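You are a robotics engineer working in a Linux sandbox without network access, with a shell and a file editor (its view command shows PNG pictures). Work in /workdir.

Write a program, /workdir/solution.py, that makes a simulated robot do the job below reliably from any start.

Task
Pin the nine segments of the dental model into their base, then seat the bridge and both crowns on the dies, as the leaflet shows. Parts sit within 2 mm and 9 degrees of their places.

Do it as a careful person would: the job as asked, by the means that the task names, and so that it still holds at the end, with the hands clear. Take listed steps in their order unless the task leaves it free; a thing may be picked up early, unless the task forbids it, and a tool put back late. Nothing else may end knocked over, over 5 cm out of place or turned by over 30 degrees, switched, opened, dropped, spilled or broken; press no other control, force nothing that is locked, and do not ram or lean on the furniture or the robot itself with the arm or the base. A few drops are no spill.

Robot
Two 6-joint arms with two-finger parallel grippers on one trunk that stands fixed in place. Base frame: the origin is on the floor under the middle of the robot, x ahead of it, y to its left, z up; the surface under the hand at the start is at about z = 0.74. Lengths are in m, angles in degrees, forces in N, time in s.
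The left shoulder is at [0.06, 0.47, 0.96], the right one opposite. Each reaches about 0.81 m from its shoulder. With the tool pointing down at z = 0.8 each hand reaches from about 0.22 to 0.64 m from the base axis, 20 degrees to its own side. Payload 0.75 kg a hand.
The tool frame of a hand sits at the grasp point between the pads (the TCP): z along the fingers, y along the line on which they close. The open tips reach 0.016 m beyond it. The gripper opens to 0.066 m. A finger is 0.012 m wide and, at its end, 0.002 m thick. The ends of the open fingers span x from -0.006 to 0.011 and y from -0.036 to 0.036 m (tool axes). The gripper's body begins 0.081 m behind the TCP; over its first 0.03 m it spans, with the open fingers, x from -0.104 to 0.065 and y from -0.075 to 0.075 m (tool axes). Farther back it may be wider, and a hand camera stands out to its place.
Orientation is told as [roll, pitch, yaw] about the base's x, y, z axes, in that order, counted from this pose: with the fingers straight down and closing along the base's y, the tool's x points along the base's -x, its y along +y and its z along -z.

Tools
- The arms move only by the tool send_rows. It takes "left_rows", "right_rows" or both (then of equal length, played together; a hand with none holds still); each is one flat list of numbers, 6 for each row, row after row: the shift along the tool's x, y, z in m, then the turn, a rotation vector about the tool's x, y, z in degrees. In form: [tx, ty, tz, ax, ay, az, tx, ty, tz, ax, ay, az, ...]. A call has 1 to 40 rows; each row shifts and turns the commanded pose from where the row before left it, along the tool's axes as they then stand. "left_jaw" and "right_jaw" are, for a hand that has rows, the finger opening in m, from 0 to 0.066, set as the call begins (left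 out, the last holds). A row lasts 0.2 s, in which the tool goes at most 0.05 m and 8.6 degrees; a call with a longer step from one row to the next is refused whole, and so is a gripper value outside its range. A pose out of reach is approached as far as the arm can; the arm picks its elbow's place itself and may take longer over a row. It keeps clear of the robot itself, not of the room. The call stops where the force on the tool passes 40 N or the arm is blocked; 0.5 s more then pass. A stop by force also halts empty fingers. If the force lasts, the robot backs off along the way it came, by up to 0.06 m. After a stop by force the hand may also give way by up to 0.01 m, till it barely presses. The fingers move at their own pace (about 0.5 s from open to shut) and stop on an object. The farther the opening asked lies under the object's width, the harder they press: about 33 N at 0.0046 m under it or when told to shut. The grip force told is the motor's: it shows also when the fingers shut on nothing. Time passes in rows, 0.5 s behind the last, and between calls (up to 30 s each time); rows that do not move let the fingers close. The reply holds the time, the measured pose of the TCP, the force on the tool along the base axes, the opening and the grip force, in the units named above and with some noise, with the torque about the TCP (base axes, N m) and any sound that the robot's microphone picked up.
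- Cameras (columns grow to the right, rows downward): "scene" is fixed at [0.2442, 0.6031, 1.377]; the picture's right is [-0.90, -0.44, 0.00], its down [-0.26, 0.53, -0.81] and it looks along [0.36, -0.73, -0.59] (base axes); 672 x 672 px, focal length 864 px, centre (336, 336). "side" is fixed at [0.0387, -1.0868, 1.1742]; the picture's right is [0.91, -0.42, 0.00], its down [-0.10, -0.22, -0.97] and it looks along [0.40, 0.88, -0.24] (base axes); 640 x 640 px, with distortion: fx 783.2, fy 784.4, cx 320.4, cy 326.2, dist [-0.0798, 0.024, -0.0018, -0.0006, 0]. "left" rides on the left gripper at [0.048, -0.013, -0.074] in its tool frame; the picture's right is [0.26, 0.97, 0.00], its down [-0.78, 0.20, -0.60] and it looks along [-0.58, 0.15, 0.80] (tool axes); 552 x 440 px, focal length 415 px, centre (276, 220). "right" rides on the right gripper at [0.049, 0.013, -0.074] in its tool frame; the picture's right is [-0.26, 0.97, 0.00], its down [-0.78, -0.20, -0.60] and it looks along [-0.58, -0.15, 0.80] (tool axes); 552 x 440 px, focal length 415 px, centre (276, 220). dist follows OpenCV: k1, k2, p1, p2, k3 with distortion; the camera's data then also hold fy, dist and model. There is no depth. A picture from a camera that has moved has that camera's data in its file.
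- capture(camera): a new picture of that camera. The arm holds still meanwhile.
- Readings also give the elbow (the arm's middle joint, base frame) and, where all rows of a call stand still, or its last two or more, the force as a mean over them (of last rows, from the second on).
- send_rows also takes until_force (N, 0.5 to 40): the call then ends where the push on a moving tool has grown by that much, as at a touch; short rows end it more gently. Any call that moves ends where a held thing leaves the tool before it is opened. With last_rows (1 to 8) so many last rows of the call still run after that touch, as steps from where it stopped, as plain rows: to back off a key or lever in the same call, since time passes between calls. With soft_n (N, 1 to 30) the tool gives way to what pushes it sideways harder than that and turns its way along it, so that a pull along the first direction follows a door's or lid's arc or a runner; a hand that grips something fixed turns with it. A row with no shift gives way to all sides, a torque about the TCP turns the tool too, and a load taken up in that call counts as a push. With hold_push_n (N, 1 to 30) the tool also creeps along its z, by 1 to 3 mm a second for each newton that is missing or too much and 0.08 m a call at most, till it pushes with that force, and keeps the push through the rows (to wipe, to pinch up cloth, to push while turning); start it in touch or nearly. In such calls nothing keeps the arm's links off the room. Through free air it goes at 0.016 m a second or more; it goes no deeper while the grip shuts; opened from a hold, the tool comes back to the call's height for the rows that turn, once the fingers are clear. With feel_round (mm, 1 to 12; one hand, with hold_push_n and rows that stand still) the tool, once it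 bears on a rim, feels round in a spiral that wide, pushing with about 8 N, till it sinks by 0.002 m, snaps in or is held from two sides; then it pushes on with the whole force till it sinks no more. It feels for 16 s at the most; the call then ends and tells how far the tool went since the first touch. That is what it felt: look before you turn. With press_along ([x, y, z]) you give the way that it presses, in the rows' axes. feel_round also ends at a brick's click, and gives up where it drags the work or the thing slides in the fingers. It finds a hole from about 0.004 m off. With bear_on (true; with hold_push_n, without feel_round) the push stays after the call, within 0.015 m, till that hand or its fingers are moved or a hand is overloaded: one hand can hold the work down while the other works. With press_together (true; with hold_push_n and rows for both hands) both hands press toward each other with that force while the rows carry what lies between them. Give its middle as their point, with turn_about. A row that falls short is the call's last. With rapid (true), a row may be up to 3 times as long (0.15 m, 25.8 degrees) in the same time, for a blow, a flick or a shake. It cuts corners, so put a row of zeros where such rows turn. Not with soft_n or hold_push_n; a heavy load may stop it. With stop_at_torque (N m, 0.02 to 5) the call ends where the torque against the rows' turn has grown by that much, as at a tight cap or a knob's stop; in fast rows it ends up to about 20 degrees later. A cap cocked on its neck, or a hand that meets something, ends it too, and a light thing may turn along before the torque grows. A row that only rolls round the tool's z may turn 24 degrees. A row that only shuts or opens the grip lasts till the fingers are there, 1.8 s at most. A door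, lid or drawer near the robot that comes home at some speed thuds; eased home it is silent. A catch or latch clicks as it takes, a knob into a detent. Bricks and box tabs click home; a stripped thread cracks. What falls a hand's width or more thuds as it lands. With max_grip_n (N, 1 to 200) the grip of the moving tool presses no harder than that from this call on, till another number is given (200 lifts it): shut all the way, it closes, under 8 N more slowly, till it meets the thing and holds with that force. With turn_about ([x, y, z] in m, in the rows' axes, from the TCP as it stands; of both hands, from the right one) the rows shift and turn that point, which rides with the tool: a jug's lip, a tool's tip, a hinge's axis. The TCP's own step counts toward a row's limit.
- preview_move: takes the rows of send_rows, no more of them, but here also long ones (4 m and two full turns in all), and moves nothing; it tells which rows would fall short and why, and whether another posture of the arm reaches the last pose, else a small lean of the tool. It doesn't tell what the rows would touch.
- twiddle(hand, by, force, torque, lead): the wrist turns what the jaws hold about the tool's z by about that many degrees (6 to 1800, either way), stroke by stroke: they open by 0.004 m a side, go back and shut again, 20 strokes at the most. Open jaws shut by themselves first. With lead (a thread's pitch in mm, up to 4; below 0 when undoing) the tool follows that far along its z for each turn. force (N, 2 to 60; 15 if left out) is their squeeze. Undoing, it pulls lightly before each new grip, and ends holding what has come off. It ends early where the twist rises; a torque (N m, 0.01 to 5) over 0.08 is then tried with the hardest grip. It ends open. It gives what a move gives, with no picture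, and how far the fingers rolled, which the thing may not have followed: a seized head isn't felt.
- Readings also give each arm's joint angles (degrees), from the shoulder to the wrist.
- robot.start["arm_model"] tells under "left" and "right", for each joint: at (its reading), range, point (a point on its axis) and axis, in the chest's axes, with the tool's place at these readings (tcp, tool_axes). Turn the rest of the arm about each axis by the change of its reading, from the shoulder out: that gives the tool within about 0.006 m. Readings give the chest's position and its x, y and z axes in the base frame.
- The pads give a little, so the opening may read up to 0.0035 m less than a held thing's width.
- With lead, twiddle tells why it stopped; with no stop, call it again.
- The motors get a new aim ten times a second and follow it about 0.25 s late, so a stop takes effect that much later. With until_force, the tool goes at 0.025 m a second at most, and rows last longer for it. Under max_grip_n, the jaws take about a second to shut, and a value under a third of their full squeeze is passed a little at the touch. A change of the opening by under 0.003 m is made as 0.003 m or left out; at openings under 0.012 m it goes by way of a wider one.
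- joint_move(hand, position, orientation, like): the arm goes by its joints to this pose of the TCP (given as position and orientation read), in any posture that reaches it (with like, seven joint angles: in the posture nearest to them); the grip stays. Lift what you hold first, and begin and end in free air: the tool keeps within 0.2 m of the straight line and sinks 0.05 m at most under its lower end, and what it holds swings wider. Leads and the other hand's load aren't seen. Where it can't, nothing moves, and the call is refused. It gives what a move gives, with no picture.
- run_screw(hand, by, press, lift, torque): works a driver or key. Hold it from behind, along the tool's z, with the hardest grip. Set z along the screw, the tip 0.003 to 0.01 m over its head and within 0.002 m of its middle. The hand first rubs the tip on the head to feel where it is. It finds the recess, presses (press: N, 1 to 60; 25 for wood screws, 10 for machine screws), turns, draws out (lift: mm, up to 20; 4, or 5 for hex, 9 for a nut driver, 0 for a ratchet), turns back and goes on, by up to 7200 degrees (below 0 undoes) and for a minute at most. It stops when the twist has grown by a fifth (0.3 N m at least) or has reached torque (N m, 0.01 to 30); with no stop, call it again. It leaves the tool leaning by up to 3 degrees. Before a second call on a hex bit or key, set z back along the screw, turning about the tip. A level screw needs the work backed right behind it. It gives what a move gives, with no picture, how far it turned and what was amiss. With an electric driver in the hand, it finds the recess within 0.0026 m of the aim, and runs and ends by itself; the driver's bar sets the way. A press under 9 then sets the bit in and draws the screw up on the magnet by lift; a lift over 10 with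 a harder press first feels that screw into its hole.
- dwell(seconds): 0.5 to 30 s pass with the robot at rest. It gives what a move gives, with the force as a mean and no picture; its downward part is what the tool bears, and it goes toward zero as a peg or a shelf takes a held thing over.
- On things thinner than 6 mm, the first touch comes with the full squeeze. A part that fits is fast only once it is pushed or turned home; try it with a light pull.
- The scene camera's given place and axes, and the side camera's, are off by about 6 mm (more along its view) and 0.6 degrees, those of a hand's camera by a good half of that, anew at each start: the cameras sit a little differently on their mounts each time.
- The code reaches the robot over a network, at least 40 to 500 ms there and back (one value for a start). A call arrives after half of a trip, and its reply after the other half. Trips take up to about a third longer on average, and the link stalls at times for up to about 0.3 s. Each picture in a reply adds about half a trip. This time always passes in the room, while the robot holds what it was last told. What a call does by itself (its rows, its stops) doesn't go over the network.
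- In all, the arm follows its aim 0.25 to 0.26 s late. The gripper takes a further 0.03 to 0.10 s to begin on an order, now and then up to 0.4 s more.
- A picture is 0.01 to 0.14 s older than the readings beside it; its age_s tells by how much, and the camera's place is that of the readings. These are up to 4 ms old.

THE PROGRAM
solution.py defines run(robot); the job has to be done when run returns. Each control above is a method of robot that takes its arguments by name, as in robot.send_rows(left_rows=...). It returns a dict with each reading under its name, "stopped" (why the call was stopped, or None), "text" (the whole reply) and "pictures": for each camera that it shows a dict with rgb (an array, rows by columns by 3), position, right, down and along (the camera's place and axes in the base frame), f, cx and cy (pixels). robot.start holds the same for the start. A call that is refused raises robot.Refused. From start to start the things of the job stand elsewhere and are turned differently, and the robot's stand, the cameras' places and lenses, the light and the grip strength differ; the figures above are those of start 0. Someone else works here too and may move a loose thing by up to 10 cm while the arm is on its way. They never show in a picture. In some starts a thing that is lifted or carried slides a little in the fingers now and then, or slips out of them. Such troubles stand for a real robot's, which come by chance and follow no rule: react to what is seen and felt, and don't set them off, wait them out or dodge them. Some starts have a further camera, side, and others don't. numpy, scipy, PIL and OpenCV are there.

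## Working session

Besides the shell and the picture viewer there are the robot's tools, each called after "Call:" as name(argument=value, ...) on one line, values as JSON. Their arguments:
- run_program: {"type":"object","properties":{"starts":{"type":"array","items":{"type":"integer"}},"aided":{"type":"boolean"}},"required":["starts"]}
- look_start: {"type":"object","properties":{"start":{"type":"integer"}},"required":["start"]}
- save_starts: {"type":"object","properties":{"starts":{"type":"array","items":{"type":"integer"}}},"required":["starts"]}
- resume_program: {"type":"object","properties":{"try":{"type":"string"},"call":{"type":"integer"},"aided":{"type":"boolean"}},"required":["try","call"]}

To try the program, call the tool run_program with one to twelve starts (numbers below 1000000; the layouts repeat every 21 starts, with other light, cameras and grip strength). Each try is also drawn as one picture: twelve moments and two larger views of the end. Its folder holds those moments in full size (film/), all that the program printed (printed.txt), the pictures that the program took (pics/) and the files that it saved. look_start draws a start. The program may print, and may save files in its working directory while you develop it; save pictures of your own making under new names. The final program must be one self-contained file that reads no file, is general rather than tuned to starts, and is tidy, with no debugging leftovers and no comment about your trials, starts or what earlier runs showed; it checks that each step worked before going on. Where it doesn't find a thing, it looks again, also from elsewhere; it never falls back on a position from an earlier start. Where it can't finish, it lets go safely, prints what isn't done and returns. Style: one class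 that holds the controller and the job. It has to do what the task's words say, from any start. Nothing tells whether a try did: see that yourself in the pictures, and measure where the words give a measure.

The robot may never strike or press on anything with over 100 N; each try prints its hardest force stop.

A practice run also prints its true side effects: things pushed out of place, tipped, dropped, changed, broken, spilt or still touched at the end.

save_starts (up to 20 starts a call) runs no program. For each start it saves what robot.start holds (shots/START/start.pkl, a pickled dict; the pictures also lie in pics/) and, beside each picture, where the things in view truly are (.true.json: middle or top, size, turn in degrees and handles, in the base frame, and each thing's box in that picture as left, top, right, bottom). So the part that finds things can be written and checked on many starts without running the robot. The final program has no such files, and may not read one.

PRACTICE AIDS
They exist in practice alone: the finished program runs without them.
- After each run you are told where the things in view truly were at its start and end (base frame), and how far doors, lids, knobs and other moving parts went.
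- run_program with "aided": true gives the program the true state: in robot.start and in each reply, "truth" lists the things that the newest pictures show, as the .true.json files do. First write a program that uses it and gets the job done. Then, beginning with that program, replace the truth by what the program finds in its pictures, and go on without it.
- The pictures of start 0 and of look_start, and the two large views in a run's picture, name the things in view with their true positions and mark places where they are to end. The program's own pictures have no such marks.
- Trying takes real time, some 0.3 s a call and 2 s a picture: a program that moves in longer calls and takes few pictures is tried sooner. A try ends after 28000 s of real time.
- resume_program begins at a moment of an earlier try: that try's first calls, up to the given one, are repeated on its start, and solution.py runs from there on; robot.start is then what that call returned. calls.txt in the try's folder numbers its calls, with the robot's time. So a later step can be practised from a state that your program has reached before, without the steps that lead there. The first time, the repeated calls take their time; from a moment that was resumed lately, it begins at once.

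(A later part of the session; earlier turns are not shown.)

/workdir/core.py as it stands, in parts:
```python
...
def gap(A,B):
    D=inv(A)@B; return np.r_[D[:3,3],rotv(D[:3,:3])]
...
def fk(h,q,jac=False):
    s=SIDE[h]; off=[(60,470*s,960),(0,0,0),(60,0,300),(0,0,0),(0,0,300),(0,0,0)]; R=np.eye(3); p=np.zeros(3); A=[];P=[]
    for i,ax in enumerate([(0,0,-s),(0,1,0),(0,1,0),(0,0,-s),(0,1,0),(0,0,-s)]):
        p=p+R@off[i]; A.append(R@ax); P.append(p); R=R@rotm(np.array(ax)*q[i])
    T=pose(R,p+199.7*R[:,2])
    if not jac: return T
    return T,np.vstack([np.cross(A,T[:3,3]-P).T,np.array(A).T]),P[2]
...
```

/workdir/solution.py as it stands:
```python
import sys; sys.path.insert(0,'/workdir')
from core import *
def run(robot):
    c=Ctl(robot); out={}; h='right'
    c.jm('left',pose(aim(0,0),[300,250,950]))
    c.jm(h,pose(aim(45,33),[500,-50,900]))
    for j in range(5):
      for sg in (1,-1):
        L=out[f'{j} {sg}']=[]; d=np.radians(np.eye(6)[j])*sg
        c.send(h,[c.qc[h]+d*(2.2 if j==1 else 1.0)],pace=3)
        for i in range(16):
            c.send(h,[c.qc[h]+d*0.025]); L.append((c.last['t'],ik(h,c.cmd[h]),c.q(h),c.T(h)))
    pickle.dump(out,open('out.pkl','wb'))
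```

View /workdir/tmp/a.png

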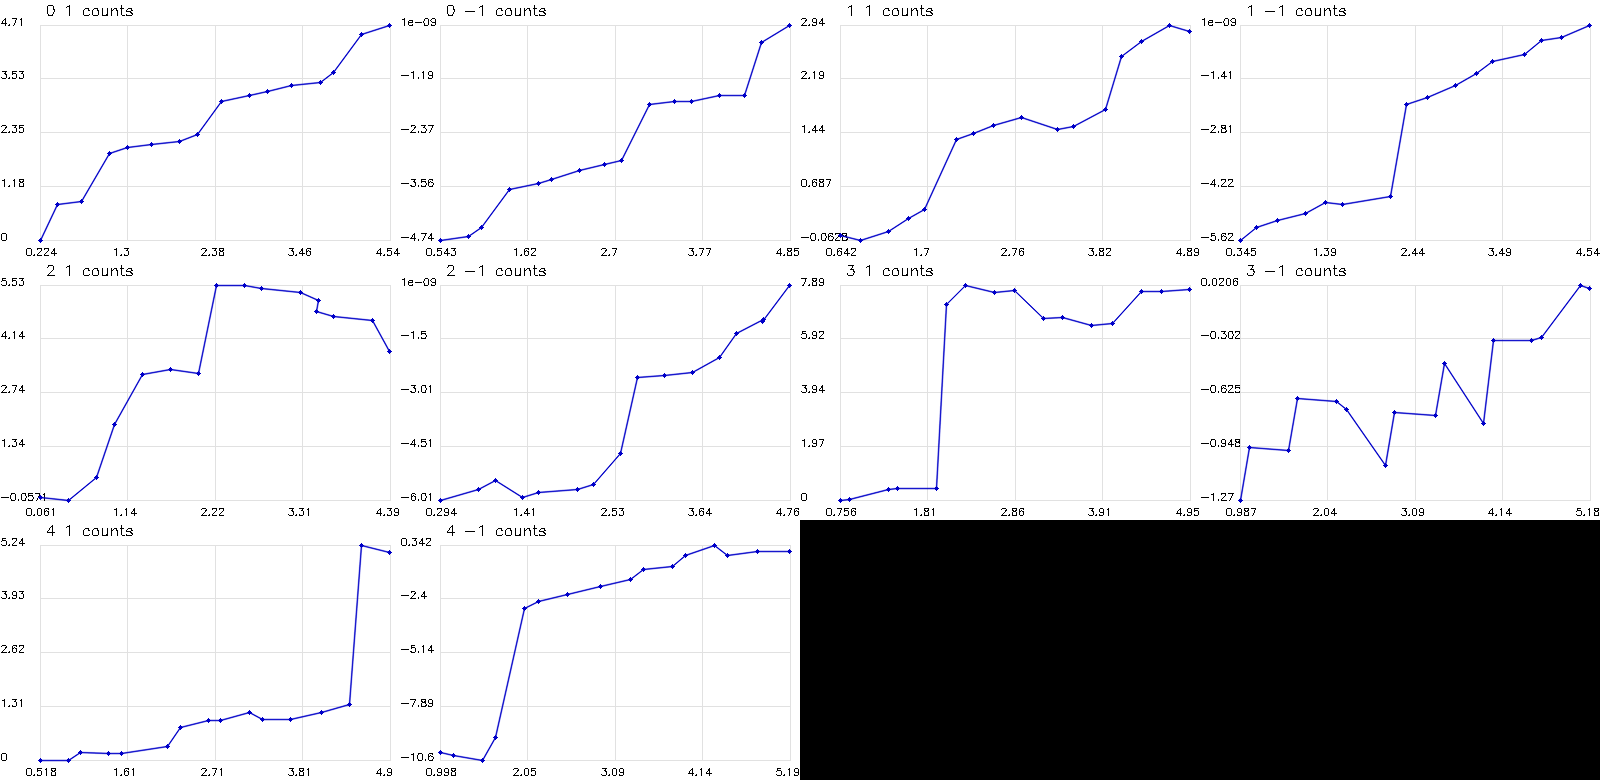

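```bash
cd /workdir; python - <<'E'
from core import *
out=pickle.load(open('runs/016_start0/out.pkl','rb'))
for k in ('0 1','3 1','3 -1','4 1','4 -1'):
    L=out[k]; print(k)
    for l in L: print('  cmd',np.degrees(l[1]-L[0][1]),'q',np.degrees(l[2]-L[0][2]),'p',gap(L[0][3],l[3])[:3], 'cmdp',gap(fk('right',L[0][1]),fk('right',l[1]))[:3])
out=pickle.load(open('runs/006_start0/out.pkl','rb'))
for k in('3mm','10mm'):
    P=np.array([l['right_position'] for l in out[k]])*1e3; print(k); print((P[0::2]-P[0]).T); print((P[1::2]-P[1]).T)
E
```

```text
0 1
  cmd [0. 0. 0. 0. 0. 0.] q [0. 0. 0. 0. 0. 0.] p [0. 0. 0.] cmdp [0. 0. 0.]
  cmd [ 0.02 -0.    0.   -0.   -0.   -0.  ] q [ 0.05  0.01 -0.02  0.08  0.01 -0.05] p [-0.07  0.71  0.02] cmdp [-0.   0.2 -0. ]
  cmd [ 0.05 -0.    0.    0.01 -0.   -0.01] q [ 0.06  0.01 -0.02  0.09 -0.01 -0.05] p [-0.12  0.78  0.04] cmdp [ 0.   0.5 -0. ]
  cmd [ 0.08 -0.    0.01 -0.   -0.    0.01] q [ 0.13  0.01 -0.02  0.2  -0.02 -0.11] p [-0.18  1.74  0.06] cmdp [ 0.   0.8 -0. ]
  cmd [ 0.09 -0.    0.01 -0.   -0.    0.  ] q [ 0.13  0.01 -0.02  0.22 -0.02 -0.12] p [-0.18  1.87  0.06] cmdp [ 0.  1. -0.]
  cmd [ 0.12 -0.01  0.01  0.01 -0.   -0.  ] q [ 0.14  0.02 -0.02  0.23 -0.03 -0.12] p [-0.23  1.93  0.08] cmdp [ 0.   1.3 -0. ]
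  cmd [ 0.15 -0.01  0.01 -0.   -0.01  0.  ] q [ 0.14  0.02 -0.03  0.24 -0.05 -0.12] p [-0.28  2.    0.1 ] cmdp [ 0.   1.6 -0. ]
  cmd [ 0.17 -0.01  0.01 -0.   -0.01 -0.  ] q [ 0.15  0.02 -0.03  0.25 -0.05 -0.16] p [-0.28  2.13  0.1 ] cmdp [ 0.   1.8 -0. ]
  cmd [ 0.2   0.01  0.    0.   -0.01 -0.01] q [ 0.26  0.09 -0.18  0.05  0.12  0.01] p [-0.45  2.79  0.2 ] cmdp [0.  2.1 0.1]
  cmd [ 0.23  0.01  0.01 -0.01 -0.01  0.01] q [ 0.26  0.1  -0.2   0.09  0.11 -0.05] p [-0.56  2.92  0.23] cmdp [0.  2.4 0.1]
  cmd [ 0.25  0.01  0.01 -0.01 -0.01  0.  ] q [ 0.27  0.1  -0.22  0.1   0.12 -0.05] p [-0.67  2.98  0.19] cmdp [0.  2.6 0.1]
  cmd [ 0.27  0.    0.01  0.   -0.01 -0.  ] q [ 0.27  0.1  -0.22  0.11  0.12 -0.06] p [-0.67  3.11  0.19] cmdp [0.01 2.9  0.1 ]
  cmd [ 0.3   0.01 -0.02 -0.01  0.01  0.01] q [ 0.28  0.1  -0.22  0.12  0.1  -0.06] p [-0.72  3.18  0.21] cmdp [-0.09  3.2   0.1 ]
  cmd [ 0.32  0.01 -0.02  0.01  0.01 -0.01] q [ 0.29  0.1  -0.22  0.15  0.12 -0.06] p [-0.67  3.37  0.19] cmdp [-0.09  3.4   0.1 ]
  cmd [ 0.35  0.01 -0.02 -0.    0.    0.  ] q [ 0.38  0.05 -0.13  0.06  0.02 -0.03] p [-0.64  4.15  0.08] cmdp [-0.09  3.7   0.09]
  cmd [ 0.38  0.01 -0.01 -0.01  0.    0.02] q [ 0.4   0.05 -0.14  0.08  0.06 -0.03] p [-0.6   4.34  0.05] cmdp [-0.09  4.    0.09]
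3 1
  cmd [0. 0. 0. 0. 0. 0.] q [0. 0. 0. 0. 0. 0.] p [0. 0. 0.] cmdp [0. 0. 0.]
  cmd [ 0.01 -0.    0.    0.01  0.    0.02] q [-0.   -0.   -0.01 -0.    0.02  0.  ] p [-0.06  0.   -0.07] cmdp [0.  0.1 0. ]
  cmd [-0.    0.   -0.    0.05  0.   -0.  ] q [ 0.   -0.09  0.11  0.03 -0.15 -0.01] p [-0.3   0.06 -0.43] cmdp [0.  0.1 0. ]
  cmd [ 0.01 -0.    0.    0.06  0.    0.02] q [-0.   -0.09  0.09  0.03 -0.13 -0.01] p [-0.36  0.06 -0.5 ] cmdp [-0.   0.2 -0. ]
  cmd [-0.   0.  -0.   0.1  0.  -0. ] q [-0.   -0.1   0.09  0.03 -0.14 -0.01] p [-0.43  0.06 -0.55] cmdp [-0.   0.2 -0. ]
  cmd [ 0.01 -0.    0.    0.11  0.    0.01] q [ 0.02 -0.09  0.07  0.54 -0.03 -0.13] p [-0.22  1.3  -0.56] cmdp [-0.   0.3 -0. ]
  cmd [ 0.   -0.    0.    0.13  0.    0.02] q [ 0.02 -0.1   0.03  0.59  0.14 -0.2 ] p [ 0.03  1.44 -0.7 ] cmdp [-0.   0.3 -0. ]
  cmd [ 0.01 -0.    0.    0.16  0.    0.01] q [ 0.01 -0.1   0.    0.59  0.16 -0.2 ] p [-0.13  1.38 -0.82] cmdp [-0.   0.4 -0. ]
  cmd [ 0.   -0.    0.    0.18  0.    0.01] q [ 0.01 -0.1  -0.01  0.59  0.14 -0.2 ] p [-0.37  1.38 -0.91] cmdp [-0.   0.4 -0. ]
  cmd [ 0.01 -0.    0.    0.21  0.01  0.01] q [-0.   -0.11 -0.05  0.56  0.21 -0.19] p [-0.44  1.2  -1.08] cmdp [-0.   0.5 -0. ]
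  cmd [ 0.   -0.    0.    0.23  0.01  0.01] q [-0.   -0.11 -0.06  0.56  0.23 -0.19] p [-0.5   1.2  -1.15] cmdp [-0.   0.5 -0. ]
  cmd [ 0.   -0.    0.    0.27  0.01  0.01] q [-0.01 -0.12 -0.09  0.55  0.25 -0.19] p [-0.66  1.14 -1.26] cmdp [-0.   0.6 -0. ]
  cmd [ 0.   -0.    0.01  0.29 -0.01  0.01] q [-0.01 -0.12 -0.12  0.55  0.25 -0.19] p [-0.88  1.14 -1.36] cmdp [-0.   0.6 -0. ]
  cmd [ 0.   -0.    0.01  0.32 -0.01  0.01] q [ 0.01 -0.12 -0.15  0.58  0.23 -0.2 ] p [-1.22  1.34 -1.5 ] cmdp [-0.   0.7 -0. ]
  cmd [ 0.   -0.    0.01  0.34 -0.01  0.01] q [ 0.01 -0.12 -0.18  0.58  0.27 -0.2 ] p [-1.28  1.34 -1.58] cmdp [-0.   0.7 -0. ]
  cmd [ 0.   -0.    0.01  0.37 -0.01  0.01] q [ 0.01 -0.13 -0.2   0.58  0.3  -0.19] p [-1.4   1.34 -1.72] cmdp [-0.   0.8 -0. ]
3 -1
  cmd [0. 0. 0. 0. 0. 0.] q [0. 0. 0. 0. 0. 0.] p [0. 0. 0.] cmdp [0. 0. 0.]
  cmd [-0.01  0.   -0.   -0.01 -0.   -0.02] q [-0.   -0.01 -0.    0.   -0.01 -0.  ] p [-0.07  0.   -0.06] cmdp [ 0.  -0.1  0. ]
  cmd [ 0.   -0.    0.   -0.05 -0.    0.  ] q [-0.   -0.01 -0.02 -0.01 -0.    0.  ] p [-0.18 -0.06 -0.11] cmdp [ 0.  -0.1 -0. ]
  cmd [-0.01  0.   -0.   -0.06 -0.   -0.02] q [ 0.   -0.01 -0.03 -0.04  0.01 -0.03] p [-0.24 -0.07 -0.17] cmdp [-0.  -0.2 -0. ]
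  cmd [ 0.  -0.   0.  -0.1 -0.   0. ] q [ 0.   -0.01 -0.03 -0.04  0.01 -0.03] p [-0.24 -0.07 -0.17] cmdp [-0.  -0.2 -0. ]
  cmd [-0.01  0.   -0.   -0.11 -0.   -0.01] q [-0.01 -0.02 -0.02 -0.05  0.16 -0.02] p [ 0.29 -0.13 -0.22] cmdp [-0.  -0.3 -0. ]
  cmd [ 0.   -0.    0.   -0.15 -0.    0.  ] q [-0.   -0.02 -0.06 -0.04  0.25 -0.03] p [ 0.29 -0.07 -0.34] cmdp [-0.  -0.3 -0. ]
  cmd [-0.01  0.   -0.   -0.16 -0.   -0.01] q [-0.01 -0.02 -0.08 -0.05  0.25 -0.02] p [ 0.18 -0.13 -0.39] cmdp [-0.  -0.4 -0. ]
  cmd [ 0.    0.   -0.01 -0.21  0.01  0.01] q [-0.01 -0.02 -0.09 -0.05  0.27 -0.02] p [ 0.12 -0.13 -0.46] cmdp [-0.  -0.4 -0. ]
  cmd [-0.01  0.   -0.01 -0.22  0.01 -0.01] q [-0.01 -0.02 -0.1  -0.06  0.27 -0.02] p [ 0.01 -0.19 -0.51] cmdp [-0.  -0.5 -0. ]
  cmd [ 0.    0.   -0.01 -0.26  0.01  0.01] q [-0.01 -0.03 -0.1  -0.05  0.29 -0.02] p [ 0.07 -0.13 -0.53] cmdp [-0.  -0.5 -0. ]
  cmd [-0.    0.   -0.01 -0.27  0.01 -0.01] q [-0.01 -0.03 -0.11 -0.05  0.25 -0.02] p [-0.11 -0.13 -0.55] cmdp [-0.  -0.6 -0. ]
  cmd [ 0.    0.   -0.01 -0.31  0.01  0.01] q [-0.01 -0.03 -0.12 -0.05  0.27 -0.02] p [-0.17 -0.13 -0.62] cmdp [-0.  -0.6 -0. ]
  cmd [-0.    0.   -0.01 -0.32  0.01 -0.01] q [-0.01 -0.03 -0.13 -0.06  0.26 -0.02] p [-0.28 -0.19 -0.67] cmdp [-0.  -0.7 -0. ]
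  cmd [ 0.    0.   -0.01 -0.36  0.01  0.01] q [-0.01 -0.04 -0.14 -0.06  0.28 -0.02] p [-0.33 -0.19 -0.74] cmdp [-0.  -0.7 -0. ]
  cmd [-0.    0.   -0.01 -0.37  0.01 -0.01] q [-0.01 -0.04 -0.16 -0.07  0.28 -0.02] p [-0.44 -0.25 -0.79] cmdp [-0.  -0.8 -0. ]
4 1
  cmd [0. 0. 0. 0. 0. 0.] q [0. 0. 0. 0. 0. 0.] p [0. 0. 0.] cmdp [0. 0. 0.]
  cmd [ 0.    0.   -0.   -0.    0.03  0.  ] q [0. 0. 0. 0. 0. 0.] p [0. 0. 0.] cmdp [0.1 0.  0. ]
  cmd [-0.   -0.    0.01 -0.    0.04  0.  ] q [ 0.   -0.    0.    0.01  0.02 -0.  ] p [ 0.05  0.06 -0.02] cmdp [ 0.2 -0.  -0. ]
  cmd [-0.   -0.    0.01 -0.01  0.08  0.  ] q [-0.   -0.01 -0.01 -0.    0.05  0.  ] p [ 0.05 -0.   -0.11] cmdp [ 0.3  0.  -0. ]
  cmd [-0.   -0.01  0.02 -0.01  0.09  0.01] q [-0.   -0.01 -0.01 -0.    0.05  0.  ] p [ 0.05 -0.   -0.11] cmdp [ 0.4  0.  -0. ]
  cmd [ 0.    0.01 -0.02 -0.01  0.14  0.01] q [ 0.   -0.01 -0.01  0.01  0.07 -0.  ] p [ 0.1   0.06 -0.13] cmdp [ 0.4  0.  -0. ]
  cmd [ 0.    0.   -0.01 -0.01  0.15  0.01] q [ 0.02 -0.1   0.18 -0.05 -0.14  0.03] p [ 0.24  0.12 -0.28] cmdp [ 0.5  0.  -0. ]
  cmd [ 0.    0.   -0.01 -0.01  0.19  0.01] q [ 0.01 -0.11  0.18 -0.02 -0.12 -0.04] p [ 0.29  0.07 -0.3 ] cmdp [ 0.6 -0.  -0. ]
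  cmd [-0.   -0.    0.   -0.01  0.2   0.01] q [ 0.01 -0.11  0.18 -0.02 -0.12 -0.04] p [ 0.29  0.07 -0.3 ] cmdp [ 0.7 -0.  -0. ]
  cmd [-0.    0.   -0.    0.    0.23 -0.01] q [ 0.01 -0.11  0.2  -0.03 -0.13 -0.04] p [ 0.35  0.   -0.31] cmdp [ 0.8 -0.  -0. ]
  cmd [-0.   -0.    0.01  0.    0.24 -0.  ] q [ 0.01 -0.11  0.2  -0.02 -0.14 -0.04] p [ 0.3   0.07 -0.29] cmdp [ 0.9 -0.  -0. ]
  cmd [-0.   -0.    0.01 -0.    0.28 -0.  ] q [ 0.01 -0.11  0.2  -0.02 -0.14 -0.04] p [ 0.3   0.07 -0.29] cmdp [ 1. -0. -0.]
  cmd [-0.    0.01 -0.02 -0.    0.31 -0.  ] q [ 0.01 -0.11  0.2  -0.03 -0.13 -0.04] p [ 0.35  0.   -0.31] cmdp [ 1. -0. -0.]
  cmd [-0.    0.01 -0.02 -0.    0.34  0.  ] q [ 0.01 -0.12  0.21 -0.02 -0.12 -0.04] p [ 0.41  0.07 -0.33] cmdp [ 1.1 -0.  -0. ]
  cmd [-0.    0.   -0.01 -0.01  0.35  0.  ] q [-0.03 -0.18  0.3   0.12  0.12 -0.02] p [ 1.61  0.   -0.52] cmdp [ 1.2 -0.  -0. ]
  cmd [-0.    0.   -0.01 -0.01  0.39  0.  ] q [-0.03 -0.18  0.29  0.12  0.14 -0.02] p [ 1.55  0.01 -0.59] cmdp [ 1.3 -0.  -0. ]
4 -1
  cmd [0. 0. 0. 0. 0. 0.] q [0. 0. 0. 0. 0. 0.] p [0. 0. 0.] cmdp [0. 0. 0.]
  cmd [-0.   -0.01  0.02  0.   -0.03 -0.  ] q [-0.   -0.    0.    0.02 -0.   -0.06] p [-0.  0.  0.] cmdp [ 0. -0.  0.]
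  cmd [ 0.   -0.01  0.02 -0.02 -0.07  0.02] q [-0.   -0.   -0.01  0.02  0.02 -0.06] p [-0.06  0.   -0.07] cmdp [-0.1  0.  -0. ]
  cmd [ 0.   -0.01  0.01 -0.01 -0.08  0.01] q [ 0.03 -0.06  0.07 -0.12 -0.01  0.06] p [ 0.1   0.1  -0.25] cmdp [-0.2  0.  -0. ]
  cmd [-0.01 -0.01  0.02 -0.   -0.11 -0.  ] q [ 0.03 -0.05  0.05 -0.12 -0.03  0.06] p [-0.06  0.1  -0.28] cmdp [-0.3 -0.1 -0. ]
  cmd [-0.01 -0.    0.01 -0.   -0.12 -0.01] q [ 0.04 -0.05  0.01 -0.11  0.01  0.06] p [-0.23  0.16 -0.41] cmdp [-0.4 -0.1 -0. ]
  cmd [-0.01 -0.    0.01  0.   -0.15 -0.01] q [ 0.04 -0.04  0.02 -0.11 -0.04  0.06] p [-0.28  0.16 -0.3 ] cmdp [-0.5 -0.1 -0. ]
  cmd [-0.01  0.   -0.    0.   -0.17 -0.01] q [ 0.04 -0.04 -0.   -0.11 -0.05  0.06] p [-0.44  0.17 -0.33] cmdp [-0.6 -0.1 -0. ]
  cmd [-0.01  0.   -0.    0.01 -0.2  -0.01] q [ 0.04 -0.04 -0.01 -0.08 -0.05 -0.  ] p [-0.55  0.23 -0.38] cmdp [-0.7 -0.1 -0. ]
  cmd [-0.01 -0.01  0.02  0.01 -0.23 -0.01] q [ 0.03 -0.04 -0.02 -0.09 -0.07  0.  ] p [-0.68  0.17 -0.42] cmdp [-0.7 -0.1 -0. ]
  cmd [-0.01 -0.01  0.02  0.01 -0.26 -0.01] q [ 0.04 -0.04 -0.03 -0.08 -0.07 -0.  ] p [-0.78  0.23 -0.47] cmdp [-0.8 -0.1 -0. ]
  cmd [-0.   -0.    0.01 -0.01 -0.28  0.  ] q [ 0.03 -0.04 -0.06 -0.09 -0.05  0.  ] p [-0.9   0.17 -0.53] cmdp [-0.9 -0.1 -0. ]
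  cmd [-0.   -0.01  0.01 -0.01 -0.31  0.  ] q [ 0.04 -0.05 -0.07 -0.4  -0.57  0.05] p [-2.89 -0.53 -0.7 ] cmdp [-1.  -0.1 -0. ]
  cmd [-0.   -0.    0.   -0.01 -0.32  0.  ] q [ 0.04 -0.06 -0.07 -0.4  -0.67  0.05] p [-3.24 -0.53 -0.72] cmdp [-1.1 -0.1 -0. ]
  cmd [-0.   -0.    0.01 -0.   -0.35  0.  ] q [ 0.04 -0.06 -0.05 -0.4  -0.71  0.05] p [-3.17 -0.53 -0.64] cmdp [-1.2 -0.1 -0. ]
  cmd [-0.    0.   -0.   -0.   -0.37 -0.  ] q [ 0.04 -0.06 -0.05 -0.39 -0.69  0.04] p [-3.12 -0.46 -0.66] cmdp [-1.3 -0.1 -0. ]
3mm
[[ 0.  -0.3 -0.2 -0.2 -0.2 -0.7 -0.9 -0.8 -0.8 -0.8 -0.9 -0.9]
 [ 0.  -0.3 -0.3 -0.2 -0.1 -0.7 -0.5 -0.8 -0.6 -0.7 -0.8 -0.5]
 [ 0.  -0.2  0.1  0.1  0.7 -0.7 -1.1 -1.1 -1.2 -0.2 -0.1  0. ]]
[[ 0.  -0.1  0.  -0.2 -0.1 -0.7 -0.8 -0.8 -0.7 -0.7 -0.7 -0.6]
 [ 0.  -0.3  0.1 -0.4 -0.1 -1.  -0.9 -1.  -0.8 -0.8 -0.5 -0.2]
 [ 0.   0.1  0.2  0.4  0.7 -1.2 -1.2 -1.3 -0.5 -0.1  0.   0.2]]
10mm
[[ 0.  -0.3 -0.7 -1.  -0.6 -0.5 -0.2 -0.4 -0.8 -1.5 -1.7 -1.5]
 [ 0.   1.2  0.8  0.7  1.4  1.5  1.7  1.3  1.1  1.3  1.   1.2]
 [ 0.   0.7  0.1 -0.6  0.6  1.   1.5  1.4  0.9  0.1 -0.6 -0.3]]
[[ 0.   0.1  0.1  1.2  0.4  0.6  1.4  0.4 -0.5 -0.8 -1.1 -1. ]
 [ 0.   0.   0.9  2.1  1.1  1.2  2.5  0.7  1.1  0.6  0.7  0.7]
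 [ 0.   0.3  1.4  3.7  1.3  1.5  4.7  1.4  1.  -0.2 -1.4 -0.7]]
```

```bash
cd /workdir && wc -l *.py && cat core.py
```

```text
   15 an1.py
   10 an2.py
   34 an3.py
   16 an4.py
    9 an5.py
  165 core.py
    7 crop.py
   93 dev.py
   25 edge.py
   24 fitbase.py
   31 fiterr.py
   66 fitfinger.py
  112 fitparts.py
   43 kin.py
    9 model0.py
   14 plot.py
   11 rect.py
   15 sheet.py
   13 solution.py
    7 t.py
   22 vis0.py
  741 total
"""dev core: mm, 4x4 poses"""
import numpy as np, cv2, pickle, time
from scipy.spatial.transform import Rotation as Rot
np.set_printoptions(precision=2,suppress=True,linewidth=200)
DOWN=np.diag([-1.,1,-1]); UP=np.array([0,0,1.])
def pose(R=np.eye(3),t=(0,0,0)):
    T=np.eye(4); T[:3,:3]=R; T[:3,3]=t; return T
def shift(*t): return pose(t=np.ravel(t))
def inv(T): return pose(T[:3,:3].T,-T[:3,:3].T@T[:3,3])
def put(T,P): return np.asarray(P)@T[:3,:3].T+T[:3,3]
def rotm(v): return cv2.Rodrigues(np.asarray(v,float))[0]
def rotv(R): return Rot.from_matrix(R).as_rotvec()
def turn(deg): return pose(rotm([0,0,np.radians(deg)]))
def step(v): return pose(rotm(v[3:]),v[:3])
def gap(A,B):
    D=inv(A)@B; return np.r_[D[:3,3],rotv(D[:3,:3])]
def aim(az,tilt): return Rot.from_euler('yz',[-tilt,az],degrees=True).as_matrix()@DOWN
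def show(T): return np.r_[T[:3,3],Rot.from_matrix(T[:3,:3]).as_euler('xyz',degrees=True)]
# ---------------- arm
SIDE={'left':1,'right':-1}
LIMITS=np.radians([[-175,175],[-104,70],[2,178],[-175,175],[-105,126],[-175,175]])
def fk(h,q,jac=False):
    s=SIDE[h]; off=[(60,470*s,960),(0,0,0),(60,0,300),(0,0,0),(0,0,300),(0,0,0)]; R=np.eye(3); p=np.zeros(3); A=[];P=[]
    for i,ax in enumerate([(0,0,-s),(0,1,0),(0,1,0),(0,0,-s),(0,1,0),(0,0,-s)]):
        p=p+R@off[i]; A.append(R@ax); P.append(p); R=R@rotm(np.array(ax)*q[i])
    T=pose(R,p+199.7*R[:,2])
    if not jac: return T
    return T,np.vstack([np.cross(A,T[:3,3]-P).T,np.array(A).T]),P[2]
def ik(h,T,near=None):
    s=SIDE[h]; w=T[:3,3]-199.7*T[:3,2]-[60,470*s,960]; d=np.linalg.norm(w); a=np.hypot(60,300); lean=np.arctan2(60,300)
    if not 100<d<a+299.5: return None
    q=np.zeros(6); q[0]=-s*np.arctan2(w[1],w[0]); bend=np.arccos((d*d-a*a-300**2)/(600*a)); q[2]=bend+lean
    q[1]=np.arctan2(np.hypot(w[0],w[1]),w[2])-np.arctan2(300*np.sin(bend),a+300*np.cos(bend))-lean
    M=(rotm([0,0,-s*q[0]])@rotm([0,q[1]+q[2],0])).T@T[:3,:3]
    q[3]=-s*np.arctan2(M[1,2],M[0,2]); q[4]=np.arccos(np.clip(M[2,2],-1,1)); q[5]=-s*np.arctan2(M[2,1],-M[2,0])
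    return q if ((q>LIMITS[:,0]+.02)&(q<LIMITS[:,1]-.02)).all() else None
def read_pose(r,h): return pose(Rot.from_euler('xyz',r[h+'_orientation'],degrees=True).as_matrix()@DOWN,np.array(r[h+'_position'])*1e3)
def read_joints(r,h):
    q0=np.radians(np.delete(r[h+'_joint angles'],2)); T=read_pose(r,h); B,J,e=fk(h,q0,True); w=0.1/np.radians(0.1)
    Je=np.zeros((3,6)); Je[:,:2]=np.cross(J[3:,:2].T,e-[60,470*SIDE[h],960]).T
    return q0+np.linalg.lstsq(np.vstack([J[:3],J[3:]*w,np.eye(6)*w,Je]),np.r_[T[:3,3]-B[:3,3],rotv(T[:3,:3]@B[:3,:3].T)*w,np.zeros(6),np.array(r[h+'_elbow'])*1e3-e],rcond=None)[0]
# ---------------- vision
FEAT={'tan':(0.5,0.5,-1),'red':(1,-1,0),'blue':(-0.5,-0.5,1),'green':(-0.5,1,-0.5),'purple':(0.5,-1,0.5),'black':(-1/3,-1/3,-1/3)}
def campose(p):
    u,_,v=np.linalg.svd(np.array([p['right'],p['down'],p['along']]).T); return pose(u@v,np.array(p['position'])*1e3)
class Pic:
    def __init__(s,p): s.rgb=p['rgb']; s.img=p['rgb'].astype(np.float32); s.f=p['f']; s.c=np.array([p['cx'],p['cy']])-0.5; s.given=campose(p); s.size=np.array(s.img.shape[1::-1])
    def px(s,X): return X[...,:2]/np.maximum(X[...,2:],1)*s.f+s.c
def fingers(w):
    V=np.array([(x,y,z) for xs,ys,z in (((-1.25,8.7),(0,1.6),16.55),((-15.2,16.25),(3.85,19.05),-22)) for x in xs for y in ys])+[0,w/2,0]
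    return [(V,'black'),(V*[1,-1,1],'black')]
def hull(uv):
    i=cv2.convexHull(uv.astype(np.float32),returnPoints=False)[:,0]; a=uv[i]; e=np.roll(a,-1,0)-a; L=np.linalg.norm(e,axis=1)+1e-9
    return i,a,np.c_[e[:,1],-e[:,0]]/L[:,None],L
def inside(h,P): return -(P@h[2].T-(h[1]*h[2]).sum(1)).max(1)
def outline(pic,T,pieces,hide=(),gap=2.0):
    V=[put(T,v) for v,_ in pieces]; H=[hull(pic.px(v)) for v in V]; B=[hull(pic.px(v)) for v in hide]; out=[]
    for k,(i,a,n,L) in enumerate(H):
        if V[k][:,2].min()<15: continue
        s=np.arange(gap/2,L.sum(),gap); c=np.r_[0,np.cumsum(L)]; e=np.clip(np.searchsorted(c,s)-1,0,len(L)-1); t=((s-c[e])/L[e])[:,None]
        A,C=V[k][i[e]],V[k][np.roll(i,-1)[e]]; t=t/C[:,2:]/(t/C[:,2:]+(1-t)/A[:,2:]); X=A*(1-t)+C*t; P=pic.px(X); N=n[e]
        ok=(P>5).all(1)&(P<pic.size-6).all(1)
        for j,h in enumerate(H):
            if j!=k and pieces[k][1] in('tan','black'): ok&=(inside(h,P+N*0.3)<0)&(inside(h,P+N*2)<0)
        for h in B: ok&=inside(h,P)<-3
        out.append((X[ok],P[ok],N[ok],np.tile(np.float32(FEAT[pieces[k][1]]),(ok.sum(),1))))
    return [np.concatenate(x) for x in zip(*out)]
def search(img,P,N,W,rng):
    s=np.arange(-rng-2,rng+2.01,0.5); G=(P[:,None]+N[:,None]*s[:,None]).astype(np.float32)
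    c=cv2.remap(img,G[...,0],G[...,1],cv2.INTER_LINEAR,borderMode=cv2.BORDER_REPLICATE); f=(c*W[:,None]).sum(2)
    g=(f[:,:-4]+f[:,1:-3]-f[:,3:-1]-f[:,4:])/2; k=np.clip(np.argmax(g*np.exp(-0.5*(s[2:-2]/(rng+1))**2),1),2,g.shape[1]-3); r=np.arange(len(P))
    a,b,d=g[r,k-1],g[r,k],g[r,k+1]; return s[k+2]+0.5*np.clip(0.5*(a-d)/np.minimum(a-2*b+d,-1e-6),-1,1),b
def track(pic,T,pieces,sd,hide=(),ranges=(8,6,4,3,2,2,2),least=14,keep=None,prior=None):
    """T object->camera; sd prior sd (6, object frame)"""
    T0=T if prior is None else prior; pw=1/np.asarray(sd,float)**2
    for rng in ranges:
        X,P,N,W=outline(pic,T,pieces,hide); O=put(inv(T),X)
        if keep is not None: m=keep(O); X,P,N,W,O=X[m],P[m],N[m],W[m],O[m]
        o,g=search(pic.img,P,N,W,rng); w=(g>least)/(1+(o/(0.3*rng+0.1))**2)**2
        Jc=pic.f/X[:,2:]*np.c_[N,-(N*X[:,:2]).sum(1)/X[:,2]]@T[:3,:3]; J=np.c_[Jc,np.cross(O,Jc)]
        A=J.T@(J*w[:,None])+np.diag(pw); T=T@step(np.linalg.solve(A,J.T@(w*o)+pw*gap(T,T0)))
    good=(g>least)&(np.abs(o)<1); pic.marks=getattr(pic,'marks',[])+[(P,good)]
    return T,good.mean(),np.median(np.abs(o[good])) if good.any() else 9
def slide(pic,T,pieces,score,reach,near=None):
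    M=np.zeros(pic.img.shape[:2],np.float32); V=[put(T,v) for v,_ in pieces]
    for v in V:
        if v[:,2].min()>15: cv2.fillConvexPoly(M,cv2.convexHull(pic.px(v).astype(np.int32)),1)
    M-=cv2.blur(M,(21,21))
    if near is not None: M*=near
    r=cv2.matchTemplate(cv2.copyMakeBorder(score.astype(np.float32),*[reach]*4,cv2.BORDER_REPLICATE),M,cv2.TM_CCORR); _,v,_,uv=cv2.minMaxLoc(r)
    return np.array(uv)-reach,v
def draw(pic,name,k=2):
    im=cv2.resize(pic.rgb[...,::-1],None,fx=k,fy=k,interpolation=cv2.INTER_CUBIC)
    for P,g in getattr(pic,'marks',[]):
        for (u,v),ok in zip(P,g): cv2.circle(im,(int(((u+.5)*k-.5)*8),int(((v+.5)*k-.5)*8)),5,(0,255,0) if ok else (0,0,255),-1,cv2.LINE_AA,3)
    cv2.imwrite(name,im)
# ---------------- control
class Ctl:
    def __init__(s,robot):
        s.r=robot; s.last=robot.start; s.log=[]; s.qc={}; s.cmd={}; s.fr={}; s.cam={}; s.n=0; s.verbose=False
        for h in SIDE:
            s.fr[h]=[np.radians(np.c_[[0,-1,0,0,0,0],[.4,1,.35,.2,.2,.2]]),np.array([np.diag(np.radians([.5,.3*b])**2) for b in(.4,1,.35,.2,.2,.2)])]
    def q(s,h): return read_joints(s.last,h)
    def T(s,h): return fk(h,s.q(h))
    def w(s,h): return s.last[h+'_grip_width']*1e3
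    def jm(s,h,T):
        o=Rot.from_matrix(T[:3,:3]@DOWN.T).as_euler('xyz',degrees=True).round(1); T=s.cmd[h]=pose(Rot.from_euler('xyz',o,degrees=True).as_matrix()@DOWN,T[:3,3].round(1)); q=ik(h,T)
        s.last=s.r.joint_move(hand=h,position=(T[:3,3]/1e3).tolist(),orientation=o.tolist(),like=np.insert(np.degrees(q),2,0).tolist()); s.qc[h]=q
        s.log.append(('jm',h,q,s.last))
    def send(s,h,path,jaw=None,hold=0,pace=30,**kw):
        rows=[]; q0=s.qc[h]; before=s.q(h); qa=q0
        for q1 in path:
            n=1
            while True:
                P=[fk(h,q0+(q1-q0)*i/n) for i in range(n+1)]; R=np.array([gap(a,b) for a,b in zip(P,P[1:])])
                m=max(np.linalg.norm(R[:,:3],axis=1).max()/pace,np.degrees(np.linalg.norm(R[:,3:],axis=1)).max()/(8*pace/30))
                if m<=1: break
                n=max(n+1,int(np.ceil(n*m)))
            for B in P[1:]:
                v=gap(s.cmd[h],B); v=np.r_[v[:3].round(1),np.degrees(v[3:]).round(2)]; s.cmd[h]=s.cmd[h]@step(np.r_[v[:3],np.radians(v[3:])]); rows.append(v*[1e-3,1e-3,1e-3,1,1,1])
            q0=q1
        rows+=[np.zeros(6)]*hold
        if jaw is not None: kw[h+'_jaw']=jaw/1e3
        for i in range(0,len(rows),40):
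            s.last=s.r.send_rows(**{h+'_rows':np.ravel(rows[i:i+40]).tolist()},**kw)
            if s.last['stopped']: print('STOPPED',s.last['stopped'])
        s.qc[h]=q0; s.log.append(('send',h,q0,s.last,len(rows),kw))
        ex=[(k,v) for k,v in s.last.items() if 'sound' in k or 'reach' in k or 'hear' in k]
        if ex: print('  !!',ex)
        return before
    def learn(s,h,before,way):
        q=s.q(h); x,P=s.fr[h]; far=np.abs(q-before)[:5].max()
        for j in range(6):
            P[j,0,0]+=(0.03*far)**2+np.radians(0.02)**2; e=s.qc[h][j]-q[j]; d=q[j]-before[j]
            if way[j]*d>np.radians(0.08) or way[j]*(e-x[j,0])>x[j,1]:
                H=np.array([1,way[j]]); K=P[j]@H/(H@P[j]@H+np.radians((.06,.1,.13,.15,.15,.13)[j])**2); x[j]+=K*(e-H@x[j]); P[j]-=np.outer(K,H@P[j])
    def go(s,h,T,via=(),hold=1,**kw):
        Q=[ik(h,V) for V in (*via,T)]
        if any(q is None for q in Q): raise RuntimeError('unreachable %s'%show(T))
        x=s.fr[h][0]; q0=s.q(h); path=[]
        for q in Q:
            way=np.sign(q-q0)*(np.abs(q-q0)>np.radians([.015,.015,.02,.04,.04,.08])); path.append(q+x[:,0]+way*x[:,1]); q0=q
        s.learn(h,s.send(h,path,hold=hold,**kw),way)
        e=s.T(h)[:3,3]-T[:3,3]
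        if s.verbose: print('   go err',put(s.T(h),[3,0,15])-put(T,[3,0,15]),np.degrees(s.q(h)-q),'F',s.last[h+'_wrist_force'],'w',s.w(h),s.last[h+'_grasp_force'])
    def settle(s,h,T,tol=0.4,n=4,at=(3,0,15),**kw):
        for i in range(n):
            s.go(h,T,**kw); kw.pop('via',None)
            if np.linalg.norm(put(s.T(h),at)-put(T,at))<tol: break
    def jaw(s,h,w,n=3,**kw):
        s.last=s.r.send_rows(**{h+'_rows':[0.]*6*n,h+'_jaw':w/1e3},**kw); s.log.append(('jaw',h,s.qc[h],s.last))
    def cap(s,h,tag=None):
        r=s.r.capture(camera=h); p=Pic(r['pictures'][h]); p.truth=r.get('truth'); p.hand=h
        if h in SIDE:
            p.tool=s.T(h); p.w=s.w(h)
            if h in s.cam: p.T=p.tool@s.cam[h]
        s.log.append(('cap',h,tag,s.last,r,s.cam.get(h))); return p
    def calibrate(s,h,p=None):
        p=p or s.cap(h); C=inv(inv(p.tool)@p.given); F=fingers(p.w); near=np.zeros(p.img.shape[:2],np.float32)
        for v,_ in F: cv2.circle(near,tuple(p.px(put(C,v[:4].mean(0))).astype(int)),70,1,-1)
        d,_=slide(p,C,F,p.img.max(2)<62,35,near); C1=shift(d[0]*100/p.f,d[1]*100/p.f,0)@C
        C,g,m=track(p,C1,F,[3,3,3,.003,.003,.003],ranges=(14,10,8,6,4,3,2,2),least=30,keep=lambda O:O[:,2]>-20,prior=C)
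        s.cam[h]=inv(C); print('calib',h,show(inv(p.tool)@p.given),show(s.cam[h]),g,m)
    def save(s): pickle.dump(s.log,open('log.pkl','wb'))
def truth(L): return {t['name']+(('L' if t['centre'][1]>0 else 'R') if t['name']=='die stand' else ''):t for t in L}
```

```bash
cd /workdir && cat runs/011_start0/solution.py; cat model0.py; ls runs tmp
```

```text
import sys; sys.path.insert(0,'/workdir')
from core import *
from model0 import *
def find(c,h,S,names,first,tag):
    p=c.cap(h,tag); M=sum([on_stand(k) for k in names],[]); T=inv(p.T)@S; hide=[put(inv(c.cam[h]),v) for v,_ in fingers(p.w)]
    if first:
        d,_=slide(p,T,M,p.img@np.float32(FEAT['tan'])>35,70); T=pose(rotm([-d[1]/p.f,d[0]/p.f,0]))@T
    T,g,m=track(p,T,M,[6,6,6,.07,.07,.07],hide,ranges=(14,12,10,8,6,4,3,2,2,2) if first else (8,6,4,3,2,2,2)); draw(p,f'd_{tag}.png')
    print(tag,show(p.T@T),round(g,2),round(m,2)); return p.T@T
def run(robot):
    c=Ctl(robot); c.verbose=True; h='right'; tr=truth(robot.start['truth'])
    c.jm('left',pose(aim(0,0),[300,200,900])); c.jm(h,pose(aim(0,0),[300,-150,900]))
    for k in SIDE: c.jaw(k,30); c.calibrate(k)
    t=tr['die standR']; S=shift(*np.array(t['centre'][:2])*1e3,762)@turn(t['yaw']); k='blue'
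    R=aim(205,33); G=pose(R,slot(k)+[0,0,15.8]-R@[8.0,0,16.5])
    c.go(h,shift(0,0,45)@S@G,via=[shift(0,0,110)@S@G],jaw=22); S=find(c,h,S,GROUP[h],True,'a')
    c.settle(h,shift(0,0,12)@S@G,tol=1); S=find(c,h,S,GROUP[h],False,'b')
    c.settle(h,S@G); S=find(c,h,S,GROUP[h],False,'c'); print('grip err',gap(S@G,c.T(h)))
    c.settle(h,S@G,n=2); S=find(c,h,S,GROUP[h],False,'d'); print('grip err',gap(S@G,c.T(h)))
    c.jaw(h,0,n=6,max_grip_n=12); print(c.last['text']); S=find(c,h,S,GROUP[h],False,'e')
    H=inv(c.T(h))@S@shift(slot(k)); T0=c.T(h)
    def held(tag):
        p=c.cap(h,tag); hide=[put(inv(c.cam[h]),v) for v,_ in fingers(p.w)]
        T,g,m=track(p,inv(c.cam[h])@H,[x for x in part(k) if x[1]=='tan'],[2,2,2,.1,.1,.1],hide); draw(p,f'd_{tag}.png'); e=gap(H,c.cam[h]@T); print(tag,'slip',e[:3],np.degrees(e[3:]),g,m)
    held('f')
    for z in (2,4,8,14,25): c.go(h,shift(0,0,z)@T0,pace=3); held(f'g{z}')
    pickle.dump((c.cam,c.qc,c.fr,S,H),open('state.pkl','wb'))
    c.save()
import sys,pickle,numpy as np
_a=sys.argv; sys.argv=['x']
import fitparts as fp
sys.argv=_a
PP=pickle.load(open('/workdir/tmp/parts.pkl','rb'))[0]
def on_stand(k): return list(zip(*fp.build(PP,k)))
def slot(k): return np.array([PP[k+'.x'],PP[k+'.y'],0])
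def part(k): return [(v-slot(k),c) for v,c in on_stand(k)]
GROUP=fp.GROUP
runs:
003_start0
004_start2
005_start0
006_start0
007_start0
008_start0
009_start5
010_start0
011_start0
012_start0
013_start0
014_start0
015_start0
015_start2
015_start5
016_start0

tmp:
a.png
b.png
finger.pkl
holes.pkl
leaf.png
parts.pkl
sheet0.png
sheet1.png
```

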